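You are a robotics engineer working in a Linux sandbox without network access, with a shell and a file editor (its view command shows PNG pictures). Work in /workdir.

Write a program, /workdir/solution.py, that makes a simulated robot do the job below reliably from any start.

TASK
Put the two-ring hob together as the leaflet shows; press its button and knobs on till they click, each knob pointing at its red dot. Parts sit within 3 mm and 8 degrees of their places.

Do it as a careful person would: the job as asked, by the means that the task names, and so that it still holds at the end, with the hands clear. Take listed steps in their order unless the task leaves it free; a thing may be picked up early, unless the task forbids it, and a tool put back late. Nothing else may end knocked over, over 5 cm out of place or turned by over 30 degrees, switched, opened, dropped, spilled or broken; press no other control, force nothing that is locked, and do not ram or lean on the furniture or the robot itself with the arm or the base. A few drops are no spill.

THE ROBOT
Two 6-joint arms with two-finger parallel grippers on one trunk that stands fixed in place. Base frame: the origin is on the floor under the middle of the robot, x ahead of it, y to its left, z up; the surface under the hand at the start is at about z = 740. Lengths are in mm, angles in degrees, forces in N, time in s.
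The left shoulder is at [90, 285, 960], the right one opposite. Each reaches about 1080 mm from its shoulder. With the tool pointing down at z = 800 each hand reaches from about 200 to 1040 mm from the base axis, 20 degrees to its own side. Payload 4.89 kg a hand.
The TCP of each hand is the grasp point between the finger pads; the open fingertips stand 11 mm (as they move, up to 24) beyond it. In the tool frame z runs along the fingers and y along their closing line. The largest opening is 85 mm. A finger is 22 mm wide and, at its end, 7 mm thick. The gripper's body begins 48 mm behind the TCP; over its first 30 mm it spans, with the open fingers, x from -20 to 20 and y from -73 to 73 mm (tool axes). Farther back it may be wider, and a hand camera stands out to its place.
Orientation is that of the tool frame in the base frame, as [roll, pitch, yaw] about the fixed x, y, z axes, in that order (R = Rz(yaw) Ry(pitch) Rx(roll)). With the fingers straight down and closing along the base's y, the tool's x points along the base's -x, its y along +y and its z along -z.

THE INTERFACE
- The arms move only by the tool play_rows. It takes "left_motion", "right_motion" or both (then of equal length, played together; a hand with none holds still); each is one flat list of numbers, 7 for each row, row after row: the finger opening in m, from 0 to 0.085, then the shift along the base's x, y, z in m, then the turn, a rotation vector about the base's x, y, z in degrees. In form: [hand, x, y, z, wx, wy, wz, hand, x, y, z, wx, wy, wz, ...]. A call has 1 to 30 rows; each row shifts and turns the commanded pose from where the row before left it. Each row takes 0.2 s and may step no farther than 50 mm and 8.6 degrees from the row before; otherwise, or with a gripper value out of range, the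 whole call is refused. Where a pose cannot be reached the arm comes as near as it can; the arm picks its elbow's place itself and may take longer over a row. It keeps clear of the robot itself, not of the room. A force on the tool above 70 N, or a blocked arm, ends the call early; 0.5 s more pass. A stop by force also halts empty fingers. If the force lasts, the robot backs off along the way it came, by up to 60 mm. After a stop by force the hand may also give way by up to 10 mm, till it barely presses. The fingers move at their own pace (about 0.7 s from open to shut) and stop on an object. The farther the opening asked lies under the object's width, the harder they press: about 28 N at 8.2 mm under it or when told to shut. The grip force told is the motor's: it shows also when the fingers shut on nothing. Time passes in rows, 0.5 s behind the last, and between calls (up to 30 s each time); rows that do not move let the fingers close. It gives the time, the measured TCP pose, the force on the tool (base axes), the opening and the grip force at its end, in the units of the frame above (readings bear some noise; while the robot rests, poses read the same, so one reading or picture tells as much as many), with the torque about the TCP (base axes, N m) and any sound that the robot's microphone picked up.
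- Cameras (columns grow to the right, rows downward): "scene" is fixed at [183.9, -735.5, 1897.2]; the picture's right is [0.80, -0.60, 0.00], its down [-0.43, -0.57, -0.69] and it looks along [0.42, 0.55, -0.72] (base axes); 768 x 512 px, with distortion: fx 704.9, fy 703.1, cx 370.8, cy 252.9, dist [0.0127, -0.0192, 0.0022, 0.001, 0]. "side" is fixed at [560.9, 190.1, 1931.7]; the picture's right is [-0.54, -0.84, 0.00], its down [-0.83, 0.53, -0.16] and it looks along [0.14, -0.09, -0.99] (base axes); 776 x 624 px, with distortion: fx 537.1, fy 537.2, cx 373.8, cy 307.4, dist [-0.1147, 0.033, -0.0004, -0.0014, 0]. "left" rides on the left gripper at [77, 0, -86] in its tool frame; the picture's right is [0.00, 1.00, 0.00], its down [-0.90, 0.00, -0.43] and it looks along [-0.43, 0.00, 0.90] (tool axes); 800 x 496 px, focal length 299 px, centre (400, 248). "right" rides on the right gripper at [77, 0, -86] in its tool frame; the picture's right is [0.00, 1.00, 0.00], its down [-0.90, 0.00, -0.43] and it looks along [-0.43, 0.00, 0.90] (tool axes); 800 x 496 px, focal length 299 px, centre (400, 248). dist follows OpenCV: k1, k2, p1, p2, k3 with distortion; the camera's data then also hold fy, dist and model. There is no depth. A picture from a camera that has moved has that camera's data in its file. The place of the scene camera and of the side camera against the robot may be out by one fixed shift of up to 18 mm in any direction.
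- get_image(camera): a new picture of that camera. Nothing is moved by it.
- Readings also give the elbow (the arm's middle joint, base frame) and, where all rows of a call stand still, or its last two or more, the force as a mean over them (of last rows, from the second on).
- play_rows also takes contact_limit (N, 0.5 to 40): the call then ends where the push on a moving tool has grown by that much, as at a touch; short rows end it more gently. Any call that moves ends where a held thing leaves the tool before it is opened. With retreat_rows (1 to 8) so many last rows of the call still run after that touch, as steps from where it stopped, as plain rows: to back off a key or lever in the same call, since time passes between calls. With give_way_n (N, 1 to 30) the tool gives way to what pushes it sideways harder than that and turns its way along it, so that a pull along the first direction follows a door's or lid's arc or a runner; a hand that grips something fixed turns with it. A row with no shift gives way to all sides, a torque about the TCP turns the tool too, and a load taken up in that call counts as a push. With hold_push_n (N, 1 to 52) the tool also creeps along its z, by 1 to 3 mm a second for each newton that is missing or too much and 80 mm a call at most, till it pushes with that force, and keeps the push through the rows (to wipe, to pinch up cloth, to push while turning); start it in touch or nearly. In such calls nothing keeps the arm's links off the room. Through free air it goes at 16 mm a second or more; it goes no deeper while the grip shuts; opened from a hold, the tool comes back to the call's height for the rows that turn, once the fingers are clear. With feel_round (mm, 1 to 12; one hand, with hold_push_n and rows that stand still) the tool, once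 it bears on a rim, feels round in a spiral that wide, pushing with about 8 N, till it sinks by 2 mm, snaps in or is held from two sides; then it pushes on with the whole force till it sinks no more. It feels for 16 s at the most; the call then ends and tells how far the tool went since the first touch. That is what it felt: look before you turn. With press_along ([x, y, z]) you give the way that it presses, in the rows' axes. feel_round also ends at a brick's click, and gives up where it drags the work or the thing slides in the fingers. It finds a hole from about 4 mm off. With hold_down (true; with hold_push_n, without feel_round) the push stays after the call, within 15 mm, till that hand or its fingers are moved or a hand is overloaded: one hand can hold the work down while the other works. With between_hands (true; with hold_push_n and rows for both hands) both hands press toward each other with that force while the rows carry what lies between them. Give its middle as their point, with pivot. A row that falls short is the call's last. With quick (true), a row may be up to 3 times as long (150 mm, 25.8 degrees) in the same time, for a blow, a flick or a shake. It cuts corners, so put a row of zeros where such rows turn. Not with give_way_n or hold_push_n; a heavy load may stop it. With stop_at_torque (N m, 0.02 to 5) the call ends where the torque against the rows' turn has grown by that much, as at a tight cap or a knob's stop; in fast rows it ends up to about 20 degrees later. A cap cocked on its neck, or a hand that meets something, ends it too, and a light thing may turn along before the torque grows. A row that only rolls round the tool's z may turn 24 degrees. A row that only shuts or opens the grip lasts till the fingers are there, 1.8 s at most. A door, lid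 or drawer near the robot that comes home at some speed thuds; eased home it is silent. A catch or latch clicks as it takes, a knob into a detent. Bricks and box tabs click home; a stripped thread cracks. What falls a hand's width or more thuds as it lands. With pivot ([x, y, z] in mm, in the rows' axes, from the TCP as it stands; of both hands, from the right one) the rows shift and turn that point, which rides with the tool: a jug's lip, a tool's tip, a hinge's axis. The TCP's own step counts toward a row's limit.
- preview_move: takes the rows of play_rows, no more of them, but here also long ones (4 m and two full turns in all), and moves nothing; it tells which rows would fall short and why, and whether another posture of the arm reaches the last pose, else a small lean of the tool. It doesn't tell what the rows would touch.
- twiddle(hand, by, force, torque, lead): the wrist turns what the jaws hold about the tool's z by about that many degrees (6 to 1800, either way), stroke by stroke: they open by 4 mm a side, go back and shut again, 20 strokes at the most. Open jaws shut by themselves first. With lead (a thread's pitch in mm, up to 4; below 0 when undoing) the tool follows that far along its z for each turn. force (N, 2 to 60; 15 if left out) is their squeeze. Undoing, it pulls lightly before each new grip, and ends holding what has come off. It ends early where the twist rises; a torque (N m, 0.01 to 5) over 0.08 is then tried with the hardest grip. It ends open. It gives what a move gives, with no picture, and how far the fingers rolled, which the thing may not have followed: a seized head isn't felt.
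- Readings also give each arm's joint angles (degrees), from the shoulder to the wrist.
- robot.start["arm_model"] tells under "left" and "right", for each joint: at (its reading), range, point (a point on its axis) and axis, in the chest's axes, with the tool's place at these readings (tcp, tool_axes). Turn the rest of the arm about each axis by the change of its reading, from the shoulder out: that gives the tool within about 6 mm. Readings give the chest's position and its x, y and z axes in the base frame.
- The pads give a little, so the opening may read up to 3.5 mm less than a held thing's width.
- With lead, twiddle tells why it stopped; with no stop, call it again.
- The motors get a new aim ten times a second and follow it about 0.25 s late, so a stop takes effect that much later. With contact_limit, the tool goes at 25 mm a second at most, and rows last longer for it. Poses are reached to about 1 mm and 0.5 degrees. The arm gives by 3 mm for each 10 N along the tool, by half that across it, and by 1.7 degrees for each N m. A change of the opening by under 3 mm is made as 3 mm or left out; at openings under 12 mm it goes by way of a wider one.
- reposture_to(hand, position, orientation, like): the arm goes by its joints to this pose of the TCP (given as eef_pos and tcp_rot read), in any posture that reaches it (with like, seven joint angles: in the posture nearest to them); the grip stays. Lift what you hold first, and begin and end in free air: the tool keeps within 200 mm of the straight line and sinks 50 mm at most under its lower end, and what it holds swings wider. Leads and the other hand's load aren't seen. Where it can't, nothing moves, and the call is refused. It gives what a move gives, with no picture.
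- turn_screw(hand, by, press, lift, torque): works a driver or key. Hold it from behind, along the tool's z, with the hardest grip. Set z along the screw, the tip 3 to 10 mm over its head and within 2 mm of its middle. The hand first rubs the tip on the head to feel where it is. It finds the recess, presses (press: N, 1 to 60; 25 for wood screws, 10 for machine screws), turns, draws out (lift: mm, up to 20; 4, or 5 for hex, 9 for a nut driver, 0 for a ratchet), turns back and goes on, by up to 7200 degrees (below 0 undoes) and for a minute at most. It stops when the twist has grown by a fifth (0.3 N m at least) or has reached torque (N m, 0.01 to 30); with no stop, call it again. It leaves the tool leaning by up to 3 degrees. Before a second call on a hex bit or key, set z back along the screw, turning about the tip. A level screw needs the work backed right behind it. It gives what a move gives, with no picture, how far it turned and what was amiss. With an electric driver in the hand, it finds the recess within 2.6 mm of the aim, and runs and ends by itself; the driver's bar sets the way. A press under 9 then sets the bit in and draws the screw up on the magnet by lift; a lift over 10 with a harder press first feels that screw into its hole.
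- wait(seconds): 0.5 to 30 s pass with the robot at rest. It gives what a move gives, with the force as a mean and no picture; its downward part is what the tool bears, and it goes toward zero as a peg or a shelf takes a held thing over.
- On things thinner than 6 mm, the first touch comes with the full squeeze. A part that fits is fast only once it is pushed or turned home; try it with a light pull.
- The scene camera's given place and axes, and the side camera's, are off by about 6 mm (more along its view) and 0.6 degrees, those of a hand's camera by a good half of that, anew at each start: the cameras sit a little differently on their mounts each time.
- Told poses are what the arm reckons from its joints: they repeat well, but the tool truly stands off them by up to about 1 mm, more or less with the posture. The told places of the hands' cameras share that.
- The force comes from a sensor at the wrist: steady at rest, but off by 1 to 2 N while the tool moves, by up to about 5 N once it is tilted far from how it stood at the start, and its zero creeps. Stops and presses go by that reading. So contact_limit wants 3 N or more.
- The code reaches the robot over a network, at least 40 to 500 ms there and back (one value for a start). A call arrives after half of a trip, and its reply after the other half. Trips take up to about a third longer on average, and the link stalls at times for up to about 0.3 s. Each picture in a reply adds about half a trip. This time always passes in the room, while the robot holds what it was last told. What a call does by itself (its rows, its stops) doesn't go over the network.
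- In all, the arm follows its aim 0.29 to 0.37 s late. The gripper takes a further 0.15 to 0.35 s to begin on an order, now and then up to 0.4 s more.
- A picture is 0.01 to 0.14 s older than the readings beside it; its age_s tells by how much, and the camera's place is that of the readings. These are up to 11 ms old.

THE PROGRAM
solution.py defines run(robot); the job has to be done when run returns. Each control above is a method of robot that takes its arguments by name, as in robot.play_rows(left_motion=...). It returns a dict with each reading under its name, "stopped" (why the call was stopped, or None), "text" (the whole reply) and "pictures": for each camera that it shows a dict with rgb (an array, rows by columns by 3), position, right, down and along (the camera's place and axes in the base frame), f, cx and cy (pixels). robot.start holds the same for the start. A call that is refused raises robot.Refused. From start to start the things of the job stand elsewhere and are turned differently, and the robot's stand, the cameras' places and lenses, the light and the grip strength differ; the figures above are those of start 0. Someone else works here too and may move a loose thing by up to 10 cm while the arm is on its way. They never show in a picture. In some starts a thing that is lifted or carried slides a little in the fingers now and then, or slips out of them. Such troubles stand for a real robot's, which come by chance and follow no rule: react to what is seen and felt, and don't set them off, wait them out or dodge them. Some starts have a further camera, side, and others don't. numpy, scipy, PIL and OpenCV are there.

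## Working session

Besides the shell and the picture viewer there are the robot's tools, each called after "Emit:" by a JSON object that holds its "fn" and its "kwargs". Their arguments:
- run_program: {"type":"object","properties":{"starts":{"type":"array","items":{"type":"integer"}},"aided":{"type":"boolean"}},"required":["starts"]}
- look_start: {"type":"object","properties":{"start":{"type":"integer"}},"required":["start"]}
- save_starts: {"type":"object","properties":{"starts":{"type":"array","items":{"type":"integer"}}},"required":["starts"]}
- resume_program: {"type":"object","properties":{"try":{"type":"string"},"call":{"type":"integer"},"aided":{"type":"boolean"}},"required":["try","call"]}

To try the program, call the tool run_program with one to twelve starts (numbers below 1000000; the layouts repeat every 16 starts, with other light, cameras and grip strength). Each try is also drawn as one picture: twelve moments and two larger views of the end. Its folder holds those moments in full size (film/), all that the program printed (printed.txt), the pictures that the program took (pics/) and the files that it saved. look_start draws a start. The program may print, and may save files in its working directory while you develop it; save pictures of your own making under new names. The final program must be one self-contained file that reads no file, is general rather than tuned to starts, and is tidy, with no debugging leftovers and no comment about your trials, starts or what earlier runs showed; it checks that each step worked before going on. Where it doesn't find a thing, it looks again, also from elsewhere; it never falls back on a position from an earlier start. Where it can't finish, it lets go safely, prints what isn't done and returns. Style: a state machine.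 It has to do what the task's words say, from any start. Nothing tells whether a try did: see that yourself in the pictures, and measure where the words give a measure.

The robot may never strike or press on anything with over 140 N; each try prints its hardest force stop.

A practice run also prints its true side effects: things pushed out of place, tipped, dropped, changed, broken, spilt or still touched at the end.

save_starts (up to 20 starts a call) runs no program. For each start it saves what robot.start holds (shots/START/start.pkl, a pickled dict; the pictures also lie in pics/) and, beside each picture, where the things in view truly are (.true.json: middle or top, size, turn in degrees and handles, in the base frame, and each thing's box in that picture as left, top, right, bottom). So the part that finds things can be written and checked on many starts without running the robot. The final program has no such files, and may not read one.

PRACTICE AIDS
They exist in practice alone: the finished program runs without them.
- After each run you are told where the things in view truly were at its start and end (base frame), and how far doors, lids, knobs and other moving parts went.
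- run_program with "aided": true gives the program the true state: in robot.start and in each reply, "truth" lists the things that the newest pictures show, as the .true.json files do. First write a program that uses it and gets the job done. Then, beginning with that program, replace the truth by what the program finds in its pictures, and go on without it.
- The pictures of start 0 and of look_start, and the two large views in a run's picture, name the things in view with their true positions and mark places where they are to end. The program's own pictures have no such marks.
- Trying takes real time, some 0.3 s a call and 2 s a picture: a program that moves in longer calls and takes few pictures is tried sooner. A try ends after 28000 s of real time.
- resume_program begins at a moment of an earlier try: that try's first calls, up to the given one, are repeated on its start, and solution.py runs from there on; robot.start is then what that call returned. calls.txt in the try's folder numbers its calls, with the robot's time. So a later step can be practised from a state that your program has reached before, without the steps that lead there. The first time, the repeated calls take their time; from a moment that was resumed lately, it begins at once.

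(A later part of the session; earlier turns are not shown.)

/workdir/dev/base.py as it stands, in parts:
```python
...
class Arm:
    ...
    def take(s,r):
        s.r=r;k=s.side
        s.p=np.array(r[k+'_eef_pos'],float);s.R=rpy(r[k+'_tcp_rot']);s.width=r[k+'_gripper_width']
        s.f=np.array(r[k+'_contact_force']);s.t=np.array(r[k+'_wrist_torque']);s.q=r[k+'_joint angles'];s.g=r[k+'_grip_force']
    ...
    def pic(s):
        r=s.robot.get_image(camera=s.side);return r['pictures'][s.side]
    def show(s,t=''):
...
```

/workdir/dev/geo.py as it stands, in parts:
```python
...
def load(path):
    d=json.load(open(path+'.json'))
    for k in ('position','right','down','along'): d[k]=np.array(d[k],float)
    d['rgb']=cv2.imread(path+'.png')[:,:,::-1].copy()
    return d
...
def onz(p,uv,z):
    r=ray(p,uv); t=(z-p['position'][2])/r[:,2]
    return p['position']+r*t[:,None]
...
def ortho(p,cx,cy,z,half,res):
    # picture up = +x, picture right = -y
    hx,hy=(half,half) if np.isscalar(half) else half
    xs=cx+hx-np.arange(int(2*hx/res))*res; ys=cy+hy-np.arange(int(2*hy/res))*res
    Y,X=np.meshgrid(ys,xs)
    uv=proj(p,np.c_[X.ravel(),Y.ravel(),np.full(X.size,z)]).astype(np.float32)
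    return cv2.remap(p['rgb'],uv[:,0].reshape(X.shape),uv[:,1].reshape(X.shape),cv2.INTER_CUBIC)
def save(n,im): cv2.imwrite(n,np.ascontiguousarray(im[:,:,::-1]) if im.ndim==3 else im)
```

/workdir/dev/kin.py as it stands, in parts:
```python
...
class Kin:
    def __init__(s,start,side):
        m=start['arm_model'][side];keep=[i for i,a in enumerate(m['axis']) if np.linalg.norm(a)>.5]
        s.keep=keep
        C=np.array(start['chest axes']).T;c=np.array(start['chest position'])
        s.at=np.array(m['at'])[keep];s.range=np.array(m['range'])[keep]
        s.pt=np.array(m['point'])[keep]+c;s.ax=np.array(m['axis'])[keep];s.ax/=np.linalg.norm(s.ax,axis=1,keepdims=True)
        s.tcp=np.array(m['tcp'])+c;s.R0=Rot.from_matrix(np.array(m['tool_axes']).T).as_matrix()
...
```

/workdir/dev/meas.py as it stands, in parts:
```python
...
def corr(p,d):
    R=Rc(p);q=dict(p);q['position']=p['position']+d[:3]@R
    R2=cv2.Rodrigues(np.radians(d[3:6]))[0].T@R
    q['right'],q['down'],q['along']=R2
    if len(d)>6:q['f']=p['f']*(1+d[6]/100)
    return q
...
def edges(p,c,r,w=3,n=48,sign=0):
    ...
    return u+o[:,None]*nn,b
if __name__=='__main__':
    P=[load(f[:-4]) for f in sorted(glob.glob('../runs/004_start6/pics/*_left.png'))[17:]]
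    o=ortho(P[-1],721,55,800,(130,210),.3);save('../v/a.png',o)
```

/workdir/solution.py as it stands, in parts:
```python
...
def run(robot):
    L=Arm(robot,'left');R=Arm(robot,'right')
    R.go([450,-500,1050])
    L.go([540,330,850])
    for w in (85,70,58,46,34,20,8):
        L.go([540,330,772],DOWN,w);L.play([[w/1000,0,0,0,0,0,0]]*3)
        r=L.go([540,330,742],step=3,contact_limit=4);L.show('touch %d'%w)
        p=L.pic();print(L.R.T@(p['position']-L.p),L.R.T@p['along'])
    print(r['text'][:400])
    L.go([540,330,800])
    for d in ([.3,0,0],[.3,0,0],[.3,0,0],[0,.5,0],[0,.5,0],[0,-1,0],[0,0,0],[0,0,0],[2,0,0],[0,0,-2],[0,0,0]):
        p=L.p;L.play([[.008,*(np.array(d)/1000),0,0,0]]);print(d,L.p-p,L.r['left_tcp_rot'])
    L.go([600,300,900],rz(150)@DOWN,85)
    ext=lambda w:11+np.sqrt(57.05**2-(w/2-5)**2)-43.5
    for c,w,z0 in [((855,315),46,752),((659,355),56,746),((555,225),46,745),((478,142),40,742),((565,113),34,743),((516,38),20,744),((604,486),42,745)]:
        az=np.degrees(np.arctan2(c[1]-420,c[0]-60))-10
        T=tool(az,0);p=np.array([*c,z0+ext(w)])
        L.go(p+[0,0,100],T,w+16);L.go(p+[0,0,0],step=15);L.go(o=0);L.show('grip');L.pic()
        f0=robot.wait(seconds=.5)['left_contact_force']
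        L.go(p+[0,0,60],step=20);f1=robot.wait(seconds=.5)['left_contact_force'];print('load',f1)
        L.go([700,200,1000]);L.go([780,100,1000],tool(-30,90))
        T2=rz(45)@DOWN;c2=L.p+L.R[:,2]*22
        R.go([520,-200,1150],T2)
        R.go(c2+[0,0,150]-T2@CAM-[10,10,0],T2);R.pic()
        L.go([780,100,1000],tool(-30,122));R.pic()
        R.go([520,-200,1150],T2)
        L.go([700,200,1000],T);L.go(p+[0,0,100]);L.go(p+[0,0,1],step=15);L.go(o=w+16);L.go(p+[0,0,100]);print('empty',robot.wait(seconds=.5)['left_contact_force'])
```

```bash
cd /workdir/dev; cat > m3.py <<'E'
from meas import *
fs=sorted(glob.glob('../runs/004_start6/pics/*_left.png'))[1:]
P=[corr(load(f[:-4]),np.array([2.2,.35,1.75,-.17,.18,-.17])) for f in fs]
def fit(ps,c,r0,ws=(3,2,1.5),freez=True):
    c=np.array(c,float)
    for w in ws:
        E=[edges(p,c,r0,w,72)[0] for p in ps];z0=c[2]
        f=lambda v:np.r_[np.concatenate([np.linalg.norm(onz(p,e,v[2])[:,:2]-v[:2],axis=1)-v[3] for p,e in zip(ps,E)]),(v[2]-z0)*(.01 if freez else 100)]
        r=least_squares(f,[*c,r0],loss='cauchy',f_scale=.15);c=r.x[:3];r0=r.x[3]
    return c,r0,np.mean(abs(r.fun)<.25)
if __name__=='__main__':
  ims=[]
  for n,i,c,h,r0,more in [('dish',0,(604,486),15,22,[(18,15),(58,10),(56,10),(47,3)]),('support',2,(805,452),23,69,[(63,23)]),('sburner',4,(855,315),27,23,[(18,27),(4.5,20)]),('lring',6,(659,355),14,28,[(17.5,14)]),('scap',8,(555,225),12,23,[]),('collar',10,(478,142),9,20,[(12,9)]),('knob',12,(565,113),15,17,[]),('button',14,(516,38),16,10,[])]:
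    c=np.array([*c,740+h],float);c[:2]+=[1,-2]
    c,r,q=fit(P[i:i+1],c,r0,(6,3,2),False)
    for r0,h in [(r0,h)]+more:
        c1,r,q=fit(P[i:i+1],[*c[:2],740+h],r0,(4,2),False)
        c2,r2,q2=fit(P[i:i+2],c1,r,(4,3,2,1.5))
        print(n,c1,round(r,2),round(q,2),'| 2 views',c2,round(r2,2),round(q2,2))
  for n,c,zs in (('post',(736,149),(826,828,830)),('postR',(736,-43),(826,828,830))):
    ps=[P[16],P[17],P[18],P[19]] if n=='post' else [P[20],P[21]]
    for r0 in ((10.3,17) if n=='post' else (7.6,17)): print(n,fit(ps,[*c,828],r0))
  o=ortho(P[2],805,450,810,80,.2);o2=ortho(P[3],805,450,810,80,.2)
  save('../v/a.png',np.hstack([o,cv2.resize(P[3]['rgb'][100:330,290:520],(800,800),interpolation=cv2.INTER_CUBIC)]))
E
python3 m3.py
```

```text
dish [603.73 482.6  755.  ] 22.02 1.0 | 2 views [603.69 482.65 755.39] 21.96 0.74
dish [603.75 482.58 755.  ] 18.3 1.0 | 2 views [603.71 482.7  755.62] 18.18 0.98
dish [603.67 482.61 750.  ] 57.8 1.0 | 2 views [603.71 482.66 749.71] 57.98 0.77
dish [604.98 483.1  750.  ] 56.57 0.48 | 2 views [605.07 481.35 745.62] 58.07 0.48
dish [603.57 482.65 743.  ] 47.02 0.95 | 2 views [603.65 482.81 742.23] 47.41 0.79
support [805.66 448.54 763.  ] 71.68 0.86 | 2 views [805.66 448.54 763.12] 71.62 0.5
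support [804.61 448.77 763.  ] 61.7 0.89 | 2 views [804.58 448.71 763.1 ] 61.67 0.66
sburner [854.1  312.04 767.  ] 22.53 0.82 | 2 views [854.18 311.9  766.34] 22.58 0.89
sburner [854.27 311.99 767.  ] 17.86 0.93 | 2 views [854.38 311.78 765.88] 17.95 0.92
sburner [854.12 312.02 760.  ] 4.73 1.0 | 2 views [854.3  311.81 758.08] 4.7 0.99
lring [658.76 352.02 754.  ] 27.46 0.82 | 2 views [658.67 351.91 754.22] 27.49 0.85
lring [658.83 351.98 754.  ] 17.86 1.0 | 2 views [658.78 351.9  754.11] 17.8 1.0
scap [553.67 222.67 752.  ] 22.84 0.92 | 2 views [553.72 222.64 751.58] 22.9 0.83
collar [475.49 140.19 749.  ] 19.59 0.92 | 2 views [475.49 139.94 747.04] 19.92 0.86
collar [475.51 140.04 749.  ] 11.41 1.0 | 2 views [475.48 139.97 748.58] 11.41 0.83
knob [562.39 110.62 755.  ] 16.91 0.63 | 2 views [562.37 110.52 754.3 ] 16.96 0.57
button [513.85  36.27 756.  ] 9.39 0.66 | 2 views [513.86  36.08 754.29] 9.53 0.66
post (array([735.94, 148.63, 828.45]), np.float64(11.183279385564614), np.float64(0.9100346020761245))
post (array([735.74, 148.73, 828.56]), np.float64(16.321031376232906), np.float64(0.7681660899653979))
postR (array([735.57, -42.91, 828.7 ]), np.float64(8.264412164080152), np.float64(0.8896551724137931))
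postR (array([735.47, -42.91, 828.08]), np.float64(16.882987778826628), np.float64(0.7586206896551724))
```

View /workdir/v/a.png

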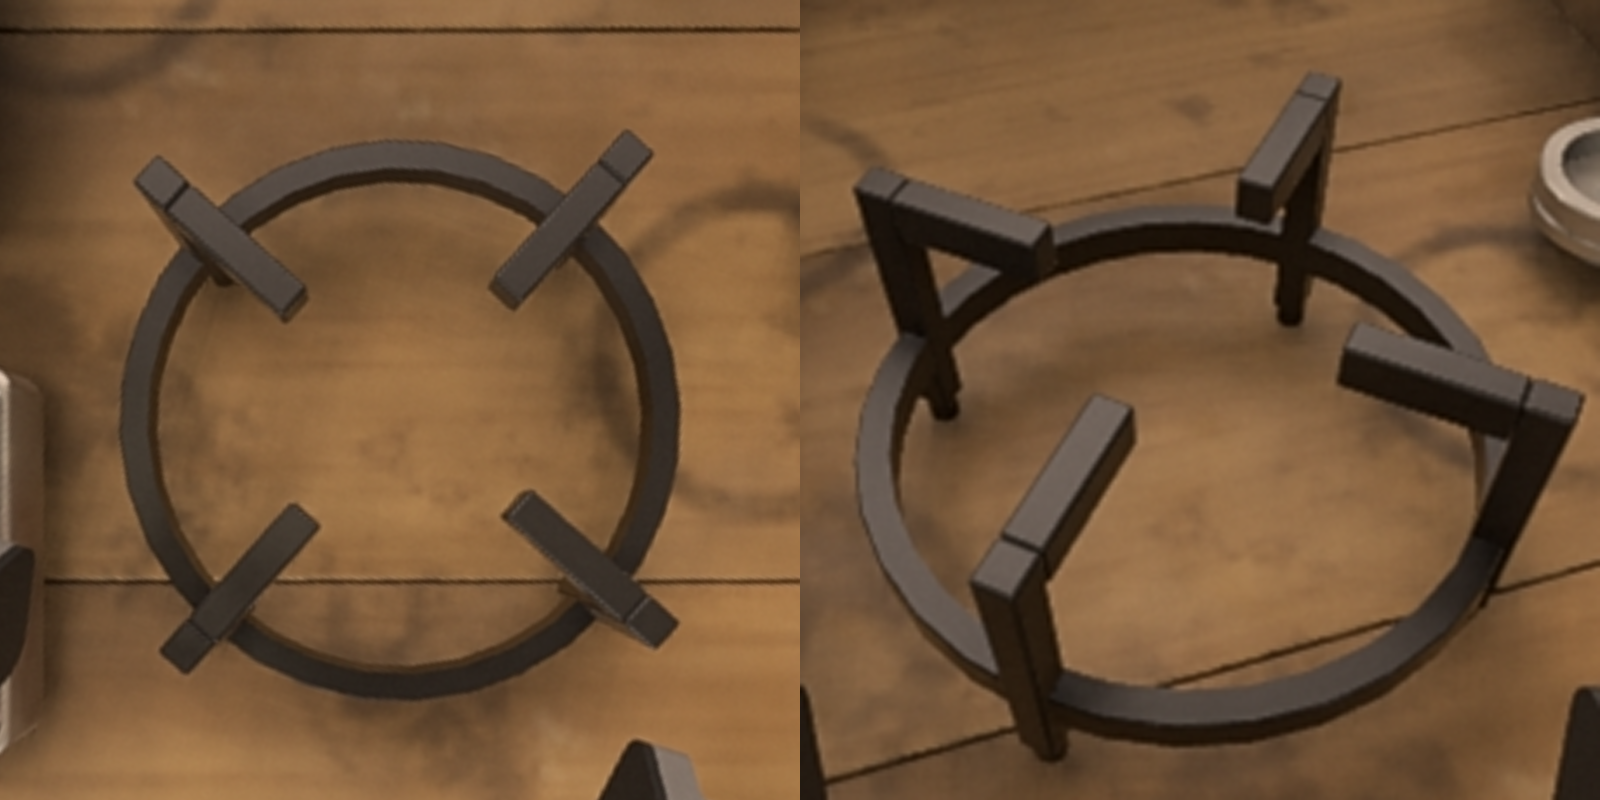

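```bash
cd /workdir
mkdir -p src; cat > build.sh <<'E'
#!/bin/bash
cd /workdir; cat src/[0-9]*.py > dev/hob.py; cat dev/hob.py "$@" > solution.py; python3 -m py_compile solution.py
E
chmod +x build.sh
cat > src/1_geometry.py <<'E'
"""Assembles the two-ring hob as its leaflet shows.

Lengths are in mm, angles in degrees, forces in N. Everything is found with the
hand cameras, which are first calibrated on the holes in the hob's plate.
"""
import itertools
from dataclasses import dataclass, field, replace

import cv2
import numpy as np
from scipy.optimize import least_squares
from scipy.spatial.transform import Rotation

UP = np.array([0.0, 0.0, 1.0])


# ---------------------------------------------------------------- geometry

def vec(*values):
    return np.array(values, float)


def norm(v):
    return np.linalg.norm(v, axis=-1)


def unit(v):
    return v / np.maximum(norm(v), 1e-9)[..., None]


def wrap(angle, period=360):
    return (angle + period / 2) % period - period / 2


def bearing(v):
    return np.degrees(np.arctan2(v[..., 1], v[..., 0]))


def heading(angle):
    a = np.radians(angle)
    return np.stack([np.cos(a), np.sin(a), 0 * a], -1)


def turn(rotation_vector):
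    return cv2.Rodrigues(np.radians(np.asarray(rotation_vector, float)))[0]


def turn_vector(matrix):
    return Rotation.from_matrix(matrix).as_rotvec(degrees=True)


def circle(radius, z=0.0, count=24):
    return radius * heading(np.arange(count) * 360 / count) + z * UP


@dataclass
class Frame:
    """A rigid placement: origin p and axes R."""
    p: np.ndarray
    R: np.ndarray = field(default_factory=lambda: np.eye(3))

    def __call__(self, points):
        return np.asarray(points, float) @ self.R.T + self.p

    def local(self, points):
        return (np.asarray(points, float) - self.p) @ self.R

    def __matmul__(self, other):
        return Frame(self(other.p), self.R @ other.R)

    def inverse(self):
        return Frame(-self.p @ self.R, self.R.T)

    def shifted(self, shift):
        return Frame(self.p + shift, self.R)

    @property
    def yaw(self):
        return float(bearing(self.R[:, 0]))

    @property
    def lean(self):
        """The rotation vector that takes the vertical to this frame's z."""
        return unit(np.cross(UP, self.R[:, 2])) * self.tilt

    @property
    def tilt(self):
        return float(np.degrees(np.arccos(np.clip(self.R[2, 2], -1, 1))))


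def level(p, yaw=0.0):
    return Frame(np.asarray(p, float), turn(yaw * UP))


@dataclass
class Pose:
    """A tool pose. yaw is the bearing of the camera's side, counted on through
    whole turns; tilt swings the fingers that way; lean is a small extra turn."""
    p: np.ndarray
    yaw: float
    tilt: float = 0.0
    lean: np.ndarray = field(default_factory=lambda: np.zeros(3))

    @property
    def frame(self):
        down = np.diag([1.0, -1.0, -1.0])
        return Frame(self.p, turn(self.lean) @ turn(self.yaw * UP) @ turn([0, -self.tilt, 0]) @ down)

    def shifted(self, shift):
        return replace(self, p=self.p + shift)

    def at_height(self, z):
        return self.shifted((z - self.p[2]) * UP)

    def toward(self, other, share):
        ends = zip((self.p, self.yaw, self.tilt, self.lean), (other.p, other.yaw, other.tilt, other.lean))
        return Pose(*(a + (b - a) * share for a, b in ends))


E
cat > src/2_hob.py <<'E'
# ---------------------------------------------------------------- the hob and its parts
# Hob frame: origin on the plate midway between the burner posts, x to the back, y to the left.

TABLE_ABOUT = 740.0
PLATE_HEIGHT = 70.0
POST_Y = 96.0
STEM_X, STEM_Y = -104.0, 72.0
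LEG_RADIUS = 66.0
HOLES = np.array([vec(0, s * POST_Y, 0) + LEG_RADIUS * heading(a) for s in (1, -1) for a in (45, 135, 225, 315)])
DOTS = np.array([[-78.0, STEM_Y, 0.2], [-78.0, -STEM_Y, 0.2]])
MARKS = np.vstack([HOLES, DOTS])
MARK_RADII = [4.65] * len(HOLES) + [2.55] * len(DOTS)


E
cat > src/3_gripper.py <<'E'
# ---------------------------------------------------------------- the gripper's shape

FULL_OPENING = 85.0
PAD_HALF_WIDTH = 11.0
CAMERA_IN_TOOL = vec(77, 0, -86)


def tip_reach(opening):
    """How far the fingertips stand beyond the TCP."""
    return float(np.interp(opening, [8, 20, 34, 46, 58, 70, 85], [24.4, 24.3, 23.4, 21.7, 19.4, 16.4, 10.9]))


def gripper_pieces(opening):
    """Convex pieces of the gripper, each as (outline in the tool's y and z, half its thickness in x)."""
    y, z = opening / 2, tip_reach(opening)
    crank = (np.interp(opening, [0, 85], [61, 68]), np.interp(opening, [0, 85], [-62, -88]))
    finger = [([(y, z), (y + 7, z), (y + 7, z - 38), (y, z - 38)], PAD_HALF_WIDTH),
              ([(y + 7, z - 12), (y + 14, z - 34), (y + 2, z - 40)], 8.0),
              ([(y + 14, z - 34), (y + 32, z - 49), crank, (30, -84), (y + 2, z - 42)], 14.0),
              ([(y + 1, z - 42), (y + 14, z - 46), (22, -80), (6, -76)], 20.0)]
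    mirrored = [([(-a, b) for a, b in outline], half) for outline, half in finger]
    return finger + mirrored + [([(-40, -63), (40, -63), (42, -140), (-42, -140)], 34.0)]


E
cat > src/4_view.py <<'E'
# ---------------------------------------------------------------- pictures

def camera_frame(told, mount):
    """The camera's true frame, from the told one and the error of its mount."""
    return told @ Frame(mount[:3], turn(mount[3:]))


def pinhole(camera, lens, points):
    q = camera.local(points)
    return lens[1:] + lens[0] * q[..., :2] / np.maximum(q[..., 2:], 1.0)


def sample(image, uv, outside=0):
    """Bilinear samples of an image at an array of pixel positions."""
    flat = np.clip(uv, -9, 9999).astype(np.float32).reshape(-1, uv.shape[-2], 2)
    values = cv2.remap(image, flat, None, cv2.INTER_LINEAR, borderValue=outside)
    return values.reshape(uv.shape[:-1] + image.shape[2:])


class View:
    """One picture of a hand camera, with the gripper masked out."""

    def __init__(self, picture, mount, opening):
        axes = np.array([picture[k] for k in ("right", "down", "along")], float).T
        self.told = Frame(np.array(picture["position"], float), Rotation.from_matrix(axes).as_matrix())
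        self.camera = camera_frame(self.told, mount)
        self.lens = vec(picture["f"], picture["cx"], picture["cy"])
        self.rgb = cv2.GaussianBlur(np.asarray(picture["rgb"], np.float32), (0, 0), 0.7)
        self.tone = 40 * np.log(self.rgb + 25)
        self.free = np.zeros(self.rgb.shape[:2], np.float32)
        self.free[3:-3, 3:-3] = 1
        self._mask_gripper(opening)

    def _mask_gripper(self, opening):
        pitch = np.radians(25.45)
        axes = np.array([[0, 1, 0], [-np.cos(pitch), 0, -np.sin(pitch)], [-np.sin(pitch), 0, np.cos(pitch)]]).T
        tool = self.told @ Frame(CAMERA_IN_TOOL, axes).inverse()
        for outline, half in gripper_pieces(opening):
            self.mask(tool([(x, y, z) for y, z in outline for x in (-half, half)]))

    def mask(self, points, margin=4):
        """Hides the convex body with these corners."""
        hull = cv2.convexHull(np.clip(self.project(points), -5000, 5000).astype(np.int32))
        cv2.fillConvexPoly(self.free, hull, 0)
        cv2.polylines(self.free, [hull], True, 0, 2 * margin)

    def project(self, points):
        return pinhole(self.camera, self.lens, points)

    def sees(self, points):
        return sample(self.free, self.project(points)) > 0.99

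    def colours(self, points):
        """The colours at those of the points that are in sight."""
        return sample(self.rgb, self.project(points))[self.sees(points)]

    def pixel_size(self, point):
        return norm(point - self.camera.p) / self.lens[0]


@dataclass
class Edges:
    """Points on a thing's edges in its own frame, with the edges' directions. Where
    polarity is 1 the picture is brighter to the right of that direction, seen from above."""
    points: np.ndarray
    tangents: np.ndarray
    polarity: np.ndarray

    def __add__(self, other):
        return Edges(np.vstack([self.points, other.points]), np.vstack([self.tangents, other.tangents]),
                     np.r_[self.polarity, other.polarity])

    def __getitem__(self, keep):
        return Edges(self.points[keep], self.tangents[keep], self.polarity[keep])

    def __len__(self):
        return len(self.points)

    def in_picture(self, view, frame):
        """Their pixel positions and the normals there."""
        uv = view.project(frame(self.points))
        along = unit(view.project(frame(self.points + 0.1 * self.tangents)) - uv)
        return uv, np.stack([-along[:, 1], along[:, 0]], -1)


def round_edge(radius, z, count=40, polarity=0):
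    points = circle(radius, z, count)
    return Edges(points, unit(np.cross(UP, points)), np.full(count, polarity))


def straight_edge(start, end, count, polarity=0):
    points = np.linspace(start, end, count)
    return Edges(points, np.tile(unit(points[-1] - points[0]), (count, 1)), np.full(count, polarity))


def trace(view, uv, normals, polarity, reach):
    """For each point: how far along its normal the picture's edge lies, and whether there is one."""
    steps = np.arange(-reach - 1.0, reach + 1.01, 0.5)
    profile = sample(view.tone, uv[:, None] + steps[:, None] * normals[:, None])
    slope = profile[:, 2:] - profile[:, :-2]
    strength = norm(slope)
    strength[polarity[:, None] * slope.sum(-1) < 0] = 0
    before, middle, after = strength[:, :-2], strength[:, 1:-1], strength[:, 2:]
    places = steps[2:-2]
    merit = np.where((middle >= before) & (middle > after), middle, 0) / (1 + (places / reach) ** 2)
    rows, best = np.arange(len(uv)), merit.argmax(1)
    a, b, c = before[rows, best], middle[rows, best], after[rows, best]
    offset = places[best] + 0.25 * np.clip((a - c) / np.minimum(a - 2 * b + c, -1e-6), -1, 1)
    return offset, (merit[rows, best] > 0) & (b > 1.5)


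def fit_edges(views, outline, start, freedom, reaches=(3, 2, 1.5)):
    """Moves a frame till the edges given by outline(view, frame) lie on those of the pictures.

    freedom holds how far each of x, y, z and the three turns may plausibly be off.
    Returns the frame and the share of the edge points in sight that agree with it.
    """
    freedom = np.asarray(freedom, float)
    change, frame, share = np.zeros(6), start, 0.0
    for reach in reaches:
        slopes, misses, in_sight = [], [], 0
        for view in views:
            edges = outline(view, frame)
            edges = edges[view.sees(frame(edges.points))]
            in_sight += len(edges)
            if len(edges) < 6:
                continue
            uv, normals = edges.in_picture(view, frame)
            offset, found = trace(view, uv, normals, edges.polarity, reach)
            points = frame(edges.points)
            shifts = np.stack([((view.project(points + 0.1 * e) - uv) * normals).sum(1) * 10 for e in np.eye(3)], 1)
            slope = np.hstack([shifts, np.radians(np.cross(points - frame.p, shifts))])
            slopes.append(slope[found])
            misses.append(offset[found] + slope[found] @ change)
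        if sum(map(len, misses)) < 6:
            return start, 0.0
        slope, miss = np.vstack(slopes) * freedom, np.concatenate(misses)
        for scale in (reach, reach / 2, 0.5, 0.5):
            weight = 1 / (1 + ((miss - np.vstack(slopes) @ change) / scale) ** 2) ** 2
            change = freedom * np.linalg.solve((slope.T * weight) @ slope + np.eye(6), (slope.T * weight) @ miss)
        frame = Frame(start.p + change[:3], turn(change[3:]) @ start.R)
        share = np.sum(abs(miss - np.vstack(slopes) @ change) < 0.8) / in_sight
    return frame, float(share)


def grid(reach, step):
    """Level offsets on a square grid, as an array of rows and columns."""
    ticks = np.arange(-np.ceil(reach / step), np.ceil(reach / step) + 1) * step
    x, y = np.meshgrid(ticks, ticks, indexing="ij")
    return np.stack([x, y, 0 * x], -1)


def peaks(score, least, spacing, most):
    """Row and column of the highest local maxima."""
    top = (score >= cv2.dilate(score, np.ones((spacing, spacing), np.uint8))) & (score > least)
    places = np.argwhere(top)
    return [tuple(k) for k in places[np.argsort(-score[top])[:most]]]


# ---------------------------------------------------------------- finding the hob

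def find_hob(view, plate_z):
    """The hob's frame, from the pattern of dark holes in its plate; None if it isn't in view."""
    step = 1.5
    ahead = view.camera.p + view.camera.R[:, 2] * (plate_z - view.camera.p[2]) / view.camera.R[2, 2]
    places = ahead + grid(480, step)
    tone = sample(view.tone[..., 1], view.project(places))
    tone[~view.sees(places)] = 0
    rim = cv2.circle(np.zeros((15, 15), np.uint8), (7, 7), 7, 1)
    darkness = cv2.erode(tone, rim) - cv2.blur(tone, (3, 3))
    darkness[tone == 0] = 0
    spots = np.array([complex(*places[k][:2]) for k in peaks(darkness, 10, 9, 60)])
    model = HOLES[:, 0] + 1j * HOLES[:, 1]
    best, matches = None, 5.0
    for a, b in itertools.permutations(spots, 2):
        for m, n in itertools.combinations(model, 2):
            factor = (b - a) / (n - m)
            if abs(abs(factor) - 1) < 0.06 and factor.real > 0.5:
                gaps = abs((a + (model - m) * factor)[:, None] - spots).min(1)
                count = np.sum(np.maximum(0, 1 - (gaps / 5) ** 2))
                if count > matches:
                    best, matches = (a - m * factor, factor), count
    if best is None:
        return None
    origin = view.camera.p + (vec(best[0].real, best[0].imag, plate_z) - view.camera.p) / abs(best[1])
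    return level(origin, np.degrees(np.angle(best[1])))


def find_marks(view, hob, reach):
    """Pixel positions of the holes and red dots that are wholly in sight, by their numbers."""
    found = {}
    for k, (mark, radius) in enumerate(zip(hob(MARKS), MARK_RADII)):
        pixel = view.pixel_size(mark)
        if radius < 2.5 * pixel or not view.sees(mark + circle(radius + 2)).all():
            continue
        places = (mark + grid(reach, 0.7)).reshape(-1, 1, 3)
        inner, outer = (sample(view.tone[..., 1], view.project(places + circle(r, 0, 12)))
                        for r in (0.6 * radius, radius + 2 * pixel))
        contrast = np.percentile(outer, 20, axis=1) - inner.mean(1)
        if contrast.max() < 10:
            continue
        rim = round_edge(radius, 0, 20, 1)
        frame, share = fit_edges([view], lambda *_: rim, Frame(places[contrast.argmax(), 0]), [9, 9, 0, 0, 0, 0])
        if share >= 0.9:
            found[k] = view.project(frame.p)
    return found


def fit_hob(views, sightings, hob, mount, hob_freedom, mount_freedom):
    """The hob's frame and the camera's mount error that explain the sighted marks best.

    Returns them with the median miss in pixels. Each view may be a little off by itself.
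    """
    scale = np.r_[hob_freedom, mount_freedom, np.full(3 * len(views), 0.25)]

    def unpack(x):
        x = x * scale
        return level(hob.p + x[:3], hob.yaw + x[3]), mount + x[4:10], x[10:].reshape(-1, 3)

    def misses(x):
        frame, error, offsets = unpack(x)
        return np.concatenate([
            (pinhole(camera_frame(view.told, error), view.lens, frame(MARKS[list(seen)]) + offset)
             - list(seen.values())).ravel() for view, seen, offset in zip(views, sightings, offsets)])

    def residuals(x):
        miss = misses(x) / 0.25
        return np.r_[miss / (1 + (miss / 3) ** 2) ** 0.25, x]

    best = least_squares(residuals, np.zeros(len(scale))).x
    return unpack(best)[:2] + (float(np.median(abs(misses(best)))),)


E
cat > src/7_arm.py <<'E'
# ---------------------------------------------------------------- the arms

class Trouble(Exception):
    """A step didn't work; the message says why."""


class Arm:
    """One arm: its reach, its motions and its camera."""

    def __init__(self, robot, side):
        self.robot, self.side = robot, side
        self.sign = 1 if side == "left" else -1
        model = robot.start["arm_model"][side]
        points, axes = np.array(model["point"]) + robot.start["chest position"], np.array(model["axis"])
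        across = self.sign * axes[1]
        links = np.diff(points[[1, 3, 4]], axis=0)
        self.base = points[0]
        self.length = norm(links - np.outer(links @ across, across)).sum()
        self.offset = (points[0] - points[5]) @ across
        self.wrist_link = (points[6] - points[5]) @ axes[5] * np.sign((points[6] - points[5]) @ axes[5])
        self.hand_length = points[5][2] - model["tcp"][2] - robot.start["chest position"][2]
        self.roll_limit = model["range"][6][1] - 4
        self.mount = np.zeros(6)
        self.hob = None
        self.note(robot.start)
        self.opening = FULL_OPENING
        yaw = self.tool.yaw
        self.pose = Pose(self.tool.p, wrap(yaw + self.sign * 180) - self.sign * 180)

    def note(self, reply):
        self.reply = reply
        angles = Rotation.from_euler("xyz", reply[self.side + "_tcp_rot"], degrees=True)
        self.tool = Frame(vec(*reply[self.side + "_eef_pos"]), angles.as_matrix())
        self.width = reply[self.side + "_gripper_width"]
        self.force = vec(*reply[self.side + "_contact_force"])
        return reply

    def posture(self, pose):
        """The wrist's two centres, the reach to spare and the roll of the last joint at a pose."""
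        x, _, z = pose.frame.R.T
        centre = pose.p - self.hand_length * z
        span = max(norm((centre - self.base)[:2]), self.offset + 1)
        swing = bearing(centre - self.base) + self.sign * np.degrees(np.arcsin(self.offset / span))
        across = heading(swing + 90)
        link = unit(np.cross(z, across))
        inner = centre - self.wrist_link * link + self.sign * self.offset * across
        rough = self.sign * (pose.yaw - swing) + 180
        exact = self.sign * np.degrees(np.arctan2(np.cross(link, x) @ z, -link @ x))
        return centre, inner, self.length - norm(inner - self.base), rough + wrap(exact - rough)

    def reaches(self, pose, spare=6.0):
        _, _, left_over, roll = self.posture(pose)
        return left_over >= spare and abs(roll) <= self.roll_limit

    def outward(self, point, offset=15.0):
        """The yaw that turns the camera's side away from the shoulder, short by an offset."""
        return float(bearing(point - self.base)) - self.sign * offset

    def path(self, start, goal, step, angle=8.0):
        """Evenly spaced poses from start to goal, without the first."""
        swing = norm(vec(goal.yaw - start.yaw, goal.tilt - start.tilt)) + norm(goal.lean - start.lean)
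        count = max(1, int(np.ceil(max(norm(goal.p - start.p) / step, swing / angle))))
        return [start.toward(goal, (k + 1) / count) for k in range(count)]

    def play(self, rows, **options):
        motion = [float(v) for row in rows for v in (self.opening / 1000, *(row[:3] / 1000), *row[3:])]
        return self.note(self.robot.play_rows(**{self.side + "_motion": motion}, **options))

    def move(self, goal, step=40.0, touch=None):
        """Goes straight to a pose; with touch, only till that force. Returns whether it touched."""
        start = replace(self.pose, p=self.tool.p)
        poses = self.path(start, goal, step, min(7.5, step / 4 + 1))
        slack = turn_vector(self.tool.R @ start.frame.R.T)
        frames = [self.tool] + [Frame(q.p, turn(slack * max(0, 1 - (k + 1) / min(len(poses), 8))) @ q.frame.R)
                                for k, q in enumerate(poses)]
        rows = [np.r_[b.p - a.p, turn_vector(b.R @ a.R.T)] for a, b in zip(frames, frames[1:])]
        options = {"contact_limit": touch} if touch else {}
        for first in range(0, len(rows), 30):
            stopped = self.play(rows[first:first + 30], **options)["stopped"]
            if stopped:
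                gaps = [norm(q.p - self.tool.p) + 2 * norm(turn_vector(q.frame.R @ self.tool.R.T))
                        for q in [start] + poses]
                self.pose = replace(([start] + poses)[int(np.argmin(gaps))], p=self.tool.p)
                if touch and "as much as was asked" in stopped:
                    return True
                raise Trouble(f"the {self.side} arm {stopped}")
        self.pose = goal
        return False

    def settle(self, goal, within=0.35):
        """Goes to a pose and corrects what the joints fall short by."""
        for _ in range(4):
            self.move(goal, 12)
            if norm((self.tool.p - goal.p)[:2]) < within:
                break

    def grip(self, opening):
        self.opening = min(opening, FULL_OPENING)
        self.play([np.zeros(6)])

    def look(self):
        reply = self.note(self.robot.get_image(camera=self.side))
        return View(reply["pictures"][self.side], self.mount, self.width)

    def viewpoint(self, target, yaw, tilt, height):
        """A pose within reach whose camera, at that height over the target, has it in the free part of its picture."""
        axes = Pose(np.zeros(3), yaw, tilt).frame
        sight = axes(vec(-0.25, 0, 0.97))
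        pose = Pose(target + sight * height / sight[2] - axes(CAMERA_IN_TOOL), yaw, tilt)
        while self.posture(pose)[2] < 12:
            pose = pose.shifted(-8 * heading(bearing(pose.p - self.base)))
        return pose


E
cat > dev/collect.py <<'E'
def run(robot):
    import pickle,time
    np.set_printoptions(precision=2,suppress=True,linewidth=200)
    L,R=Arm(robot,'left'),Arm(robot,'right');data={}
    park=lambda A:Pose(vec(480,A.sign*520,1060),-A.sign*180)
    R.move(park(R))
    L.move(Pose(vec(690,60,1110),-180,-12))
    hob=find_hob(L.look(),810)
    print('hob',hob.p,hob.yaw)
    for A in (L,R):
        s=A.sign
        spot=hob(vec(-95,s*145,0))
        A.opening=20
        A.move(Pose(spot+120*UP,-s*180));A.move(Pose(spot+50*UP,-s*180));t=A.move(Pose(spot,-s*180),5,4)
        z=A.tool.p[2]-tip_reach(20);print(A.side,'touch',t,z,A.force)
        A.opening=85
        A.move(Pose(spot+120*UP,-s*180))
        h=level(np.r_[hob.p[:2],z],hob.yaw);views=[];seen=[]
        c=h(vec(-10,s*50,0))
        for off,tilt,ht in ((200,-15,200),(150,0,190),(95,12,190),(15,12,200),(15,32,190)):
            q=A.viewpoint(c,A.outward(c,off),tilt,ht);A.move(q);v=A.look();m=find_marks(v,h,9)
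            print('  roll',A.posture(q)[2:],A.reply[A.side+'_joint angles'][6],len(m),A.tool.p-q.p)
            if len(m)>=2: views.append(v);seen.append(m)
        t0=time.time()
        A.hob,A.mount,miss=fit_hob(views,seen,h,A.mount,[20,20,.3,5],[3,3,3,.35,.35,.35])
        print(A.side,'hob',A.hob.p,round(A.hob.yaw,2),'mount',A.mount,'miss',round(miss,2),round(time.time()-t0,1))
        data[A.side]=(A.hob.p,A.hob.yaw,A.mount)
        for x,y in ((-200,100),(-190,380),(-20,370),(130,350)):
            c=A.hob(vec(x,s*y,-70));q=A.viewpoint(c,A.outward(c,15),18,330)
            A.move(q);A.look()
        A.move(Pose(vec(600,s*400,1060),-s*30))
        if A is L: A.move(park(A))
    pickle.dump(data,open('cal.pkl','wb'))
E
./build.sh dev/collect.py; cd dev; python3 -c "
from hob import *
import geo,pickle
class Rb: start=pickle.load(open('../shots/0/start.pkl','rb'))
for s in ('left','right'):
    A=Arm(Rb,s);print(A.base,A.length,A.offset,A.wrist_link,A.hand_length,A.pose,A.posture(A.pose))
ims=[]
for n,w in (('004_start6/pics/061_left',85),('005_start6/pics/085_left',56),('005_start6/pics/184_left',19.5),('005_start6/pics/160_left',8.8)):
    p=geo.load('../runs/'+n);v=View(p,vec(2.2,.35,1.75,-.17,.18,-.17),w)
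    im=p['rgb'].copy();im[cv2.morphologyEx(v.free,cv2.MORPH_GRADIENT,np.ones((2,2)))>0]=(0,255,0);ims.append(im[200:])
    if w==85:
        h=find_hob(v,810);print(h.p,h.yaw,find_marks(v,h,5).keys())
geo.save('../v/a.png',np.vstack([np.hstack(ims[:2]),np.hstack(ims[2:])]))
"
```

```text
[ 59.9 419.8 959.9] 817.0380627264494 133.95292000000003 99.93784000000004 242.0000000000001 Pose(p=array([ 590.4,  400.7, 1107.1]), yaw=-180.0, tilt=0.0, lean=array([0., 0., 0.])) (array([ 590.4,  400.7, 1349.1]), array([ 463.73549687,  509.72779593, 1349.1       ]), np.float64(249.01803050023875), np.float64(-12.554030537901639))
[  59.9 -420.2  959.9] 816.9558759614814 134.01264 99.98048000000009 241.9999999999999 Pose(p=array([ 650.7, -177.8, 1042.7]), yaw=180.0, tilt=0.0, lean=array([0., 0., 0.])) (array([ 650.7, -177.8, 1284.7]), array([ 576.01560158, -327.39186039, 1284.7       ]), np.float64(200.12226389450802), np.float64(10.19400879348251))
[736.55576515  52.66829551 807.93619861] -0.09506936234075405 dict_keys([3, 8])
```

View /workdir/v/a.png

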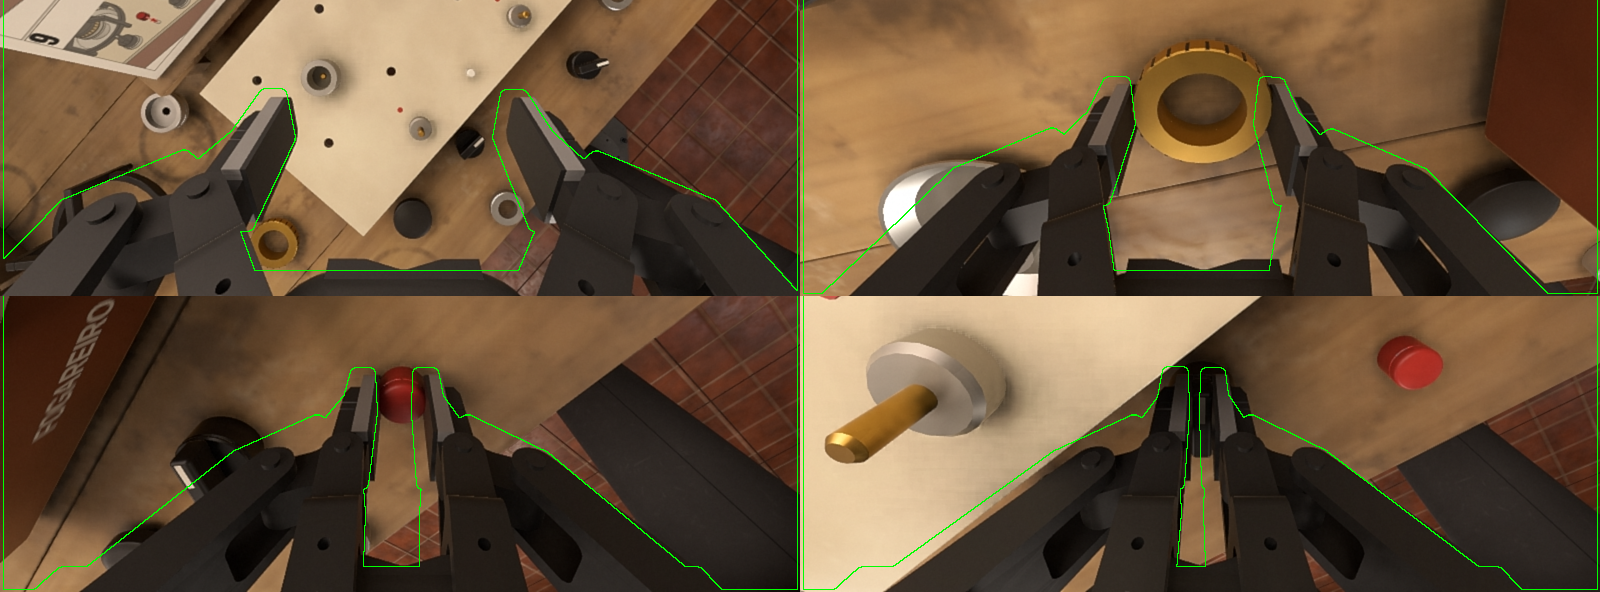

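```bash
cd /workdir; python3 - <<'E'
s=open('src/4_view.py').read()
s=s.replace("profile = sample(view.tone, uv[:, None]","profile = sample(view.rgb, uv[:, None]")
s=s.replace("(merit[rows, best] > 0) & (b > 1.5)","(merit[rows, best] > 0) & (b > 2.5 + 0.01 * profile.mean((1, 2)))")
open('src/4_view.py','w').write(s)
E
./build.sh dev/collect.py; cd dev; python3 -c "
from hob import *
import geo,pickle,glob
for f in sorted(glob.glob('../runs/004_start6/pics/*_left.png'))[17:]:
    v=View(geo.load(f[:-4]),vec(2.2,.35,1.75,-.17,.18,-.17),85)
    h=level(vec(735.9,52.9,810.2));m=find_marks(v,h.shifted(vec(3,2,0)),6)
    print(list(m),[k for k in range(10) if v.sees(h(MARKS[k])+circle(7)).all()],np.round([m[k]-v.project(h(MARKS[k])) for k in m],1).tolist())
"
```

```text
[0, 1, 2, 3, 5, 9] [0, 1, 2, 3, 5, 9] [[0.3, -0.5], [0.1, -0.7], [0.0, -0.7], [-0.1, -0.3], [-0.4, -0.5], [0.2, -0.8]]
[0, 1, 2, 3, 4, 5, 6, 7, 9] [0, 1, 2, 3, 4, 5, 6, 7, 9] [[0.7, -0.5], [-0.0, -0.9], [0.0, -0.2], [0.3, 0.0], [0.1, 0.2], [0.1, 0.1], [0.2, 0.2], [0.1, 0.3], [0.4, -0.1]]
[0, 1, 2, 8] [0, 1, 2, 8] [[0.1, -0.0], [-0.5, -0.3], [-0.4, -0.3], [-0.4, -0.3]]
[0, 1, 2, 3, 4, 5, 6, 8, 9] [0, 1, 2, 3, 4, 5, 6, 7, 8, 9] [[0.9, -0.6], [0.2, -0.9], [0.2, -0.5], [0.5, -0.2], [0.4, 0.1], [0.1, -0.2], [0.2, 0.1], [0.1, -0.6], [0.2, -0.3]]
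[4, 5, 6, 7] [4, 5, 6, 7] [[-0.1, 0.7], [-0.1, 0.8], [-0.0, 0.5], [-0.1, 0.9]]
[4, 5, 6, 7] [4, 5, 6, 7] [[0.6, -0.1], [0.6, 0.2], [0.8, 0.3], [0.6, 0.2]]
[0, 1, 2, 3, 4, 5, 6, 7, 8] [0, 1, 2, 3, 4, 5, 6, 7, 8, 9] [[-0.0, 0.0], [-0.1, 0.1], [-0.0, 0.0], [0.0, 0.0], [-0.1, -0.1], [0.0, -0.1], [0.1, -0.1], [-0.1, 0.0], [0.2, -0.0]]
```

Emit:
{"fn": "run_program", "kwargs": {"starts": [16,17,28]}}

```text
start 16: the program crashed; ended at 6 s after 3 calls; force stops 0; side effects: none; picture: runs/006_start16/film.png
truly, at the start (base frame, mm): drip dish middle [786.0, 507.0, 747.0], turned -73.0 degrees; large burner middle [921.0, -142.0, 753.0], turned -91.0 degrees; large flame ring middle [794.0, 344.0, 747.0], turned -176.0 degrees; large burner cap middle [1025.0, -178.0, 747.0], turned -155.0 degrees; pan support middle [971.0, 488.0, 775.0], turned -108.0 degrees; knob collar middle [714.0, 169.0, 744.0], turned -64.0 degrees; drip dish middle [712.0, -249.0, 747.0], turned -98.0 degrees; small burner middle [867.0, 355.0, 753.0], turned -75.0 degrees; small flame ring middle [846.0, -160.0, 747.0], turned -70.0 degrees; small burner cap middle [658.0, 411.0, 747.0], turned -4.0 degrees; pan support middle [934.0, -369.0, 760.0], turned 89.0 degrees; knob collar middle [653.0, -113.0, 744.0], turned -92.0 degrees; gas knob middle [625.0, 210.0, 754.0], turned -30.0 degrees; gas knob middle [685.0, 95.0, 754.0], turned 83.0 degrees; igniter button middle [709.0, -22.0, 748.0], turned 89.0 degrees
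truly, at the end (base frame, mm): drip dish middle [786.0, 507.0, 747.0], turned -73.0 degrees; large burner middle [921.0, -142.0, 753.0], turned -91.0 degrees; large flame ring middle [794.0, 344.0, 747.0], turned -176.0 degrees; large burner cap middle [1025.0, -178.0, 747.0], turned -155.0 degrees; pan support middle [971.0, 488.0, 775.0], turned -108.0 degrees; knob collar middle [714.0, 169.0, 744.0], turned -64.0 degrees; drip dish middle [712.0, -249.0, 747.0], turned -98.0 degrees; small burner middle [867.0, 355.0, 753.0], turned -75.0 degrees; small flame ring middle [846.0, -160.0, 747.0], turned -70.0 degrees; small burner cap middle [658.0, 411.0, 747.0], turned -4.0 degrees; pan support middle [934.0, -369.0, 760.0], turned 89.0 degrees; knob collar middle [653.0, -113.0, 744.0], turned -92.0 degrees; gas knob middle [625.0, 210.0, 754.0], turned -30.0 degrees; gas knob middle [685.0, 95.0, 754.0], turned 83.0 degrees; igniter button middle [709.0, -22.0, 748.0], turned 89.0 degrees; two-ring hob middle [871.0, 105.0, 786.0], turned -90.0 degrees
Traceback (most recent call last):
  File "solution.py", line 512, in run
    hob=find_hob(L.look(),810)
                 ~~~~~~^^
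  File "solution.py", line 492, in look
    reply = self.note(self.robot.get_image(camera=self.side))
  File "solution.py", line 422, in note
    angles = Rotation.from_euler("xyz", reply[self.side + "_tcp_rot"], degrees=True)
                                        ~~~~~^^^^^^^^^^^^^^^^^^^^^^^^
KeyError: 'left_tcp_rot'

start 17: the program crashed; ended at 5 s after 3 calls; force stops 0; side effects: none; picture: runs/006_start17/film.png
truly, at the start (base frame, mm): drip dish middle [778.0, 448.0, 747.0], turned -116.0 degrees; large burner middle [1069.0, -294.0, 753.0], turned 81.0 degrees; large flame ring middle [871.0, 248.0, 747.0], turned -89.0 degrees; large burner cap middle [734.0, -291.0, 747.0], turned -79.0 degrees; pan support middle [973.0, 390.0, 775.0], turned 38.0 degrees; knob collar middle [753.0, 299.0, 744.0], turned -73.0 degrees; drip dish middle [751.0, -415.0, 747.0], turned 110.0 degrees; small burner middle [947.0, 250.0, 753.0], turned -99.0 degrees; small flame ring middle [900.0, -251.0, 747.0], turned 47.0 degrees; small burner cap middle [753.0, 190.0, 747.0], turned 42.0 degrees; pan support middle [931.0, -373.0, 775.0], turned -93.0 degrees; knob collar middle [751.0, -139.0, 744.0], turned 12.0 degrees; gas knob middle [713.0, 58.0, 754.0], turned 130.0 degrees; gas knob middle [698.0, -58.0, 754.0], turned 115.0 degrees; igniter button middle [774.0, 64.0, 748.0], turned -75.0 degrees
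truly, at the end (base frame, mm): drip dish middle [778.0, 448.0, 747.0], turned -116.0 degrees; large burner middle [1069.0, -294.0, 753.0], turned 81.0 degrees; large flame ring middle [871.0, 248.0, 747.0], turned -89.0 degrees; large burner cap middle [734.0, -291.0, 747.0], turned -79.0 degrees; pan support middle [973.0, 390.0, 775.0], turned 38.0 degrees; knob collar middle [753.0, 299.0, 744.0], turned -73.0 degrees; drip dish middle [751.0, -415.0, 747.0], turned 110.0 degrees; small burner middle [947.0, 250.0, 753.0], turned -99.0 degrees; small flame ring middle [900.0, -251.0, 747.0], turned 47.0 degrees; small burner cap middle [753.0, 190.0, 747.0], turned 42.0 degrees; pan support middle [931.0, -373.0, 775.0], turned -93.0 degrees; knob collar middle [751.0, -139.0, 744.0], turned 12.0 degrees; gas knob middle [713.0, 58.0, 754.0], turned 130.0 degrees; gas knob middle [698.0, -58.0, 754.0], turned 115.0 degrees; igniter button middle [774.0, 64.0, 748.0], turned -75.0 degrees; two-ring hob middle [921.0, 5.0, 786.0], turned -90.0 degrees
Traceback (most recent call last):
  File "solution.py", line 512, in run
    hob=find_hob(L.look(),810)
                 ~~~~~~^^
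  File "solution.py", line 492, in look
    reply = self.note(self.robot.get_image(camera=self.side))
  File "solution.py", line 422, in note
    angles = Rotation.from_euler("xyz", reply[self.side + "_tcp_rot"], degrees=True)
                                        ~~~~~^^^^^^^^^^^^^^^^^^^^^^^^
KeyError: 'left_tcp_rot'

start 28: the program crashed; ended at 5 s after 3 calls; force stops 0; side effects: none; picture: runs/006_start28/film.png
truly, at the start (base frame, mm): drip dish middle [744.0, 412.0, 747.0], turned -91.0 degrees; large burner middle [876.0, -260.0, 753.0], turned 93.0 degrees; large flame ring middle [920.0, 259.0, 747.0], turned -88.0 degrees; large burner cap middle [746.0, -254.0, 747.0], turned -110.0 degrees; pan support middle [939.0, 406.0, 775.0], turned -97.0 degrees; knob collar middle [655.0, 208.0, 744.0], turned -56.0 degrees; drip dish middle [697.0, -400.0, 747.0], turned -95.0 degrees; small burner middle [1013.0, 259.0, 753.0], turned 109.0 degrees; small flame ring middle [1026.0, -247.0, 747.0], turned -144.0 degrees; small burner cap middle [813.0, 239.0, 747.0], turned 170.0 degrees; pan support middle [894.0, -400.0, 775.0], turned -115.0 degrees; knob collar middle [718.0, -89.0, 744.0], turned 173.0 degrees; gas knob middle [706.0, 94.0, 754.0], turned -122.0 degrees; gas knob middle [651.0, -148.0, 754.0], turned 23.0 degrees; igniter button middle [670.0, -37.0, 748.0], turned -91.0 degrees
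truly, at the end (base frame, mm): drip dish middle [744.0, 412.0, 747.0], turned -91.0 degrees; large burner middle [876.0, -260.0, 753.0], turned 93.0 degrees; large flame ring middle [920.0, 259.0, 747.0], turned -88.0 degrees; large burner cap middle [746.0, -254.0, 747.0], turned -110.0 degrees; pan support middle [939.0, 406.0, 775.0], turned -97.0 degrees; knob collar middle [655.0, 208.0, 744.0], turned -56.0 degrees; drip dish middle [697.0, -400.0, 747.0], turned -95.0 degrees; small burner middle [1013.0, 259.0, 753.0], turned 109.0 degrees; small flame ring middle [1026.0, -247.0, 747.0], turned -144.0 degrees; small burner cap middle [813.0, 239.0, 747.0], turned 170.0 degrees; pan support middle [894.0, -400.0, 775.0], turned -115.0 degrees; knob collar middle [718.0, -89.0, 744.0], turned 173.0 degrees; gas knob middle [706.0, 94.0, 754.0], turned -122.0 degrees; gas knob middle [651.0, -148.0, 754.0], turned 23.0 degrees; igniter button middle [670.0, -37.0, 748.0], turned -91.0 degrees; two-ring hob middle [871.0, 5.0, 786.0], turned -90.0 degrees
Traceback (most recent call last):
  File "solution.py", line 512, in run
    hob=find_hob(L.look(),810)
                 ~~~~~~^^
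  File "solution.py", line 492, in look
    reply = self.note(self.robot.get_image(camera=self.side))
  File "solution.py", line 422, in note
    angles = Rotation.from_euler("xyz", reply[self.side + "_tcp_rot"], degrees=True)
                                        ~~~~~^^^^^^^^^^^^^^^^^^^^^^^^
KeyError: 'left_tcp_rot'
```

```bash
cd /workdir; sed -i 's/reply = self.note(self.robot.get_image(camera=self.side))/reply = self.robot.get_image(camera=self.side)/' src/7_arm.py; ./build.sh dev/collect.py
```

```text
(no output)
```

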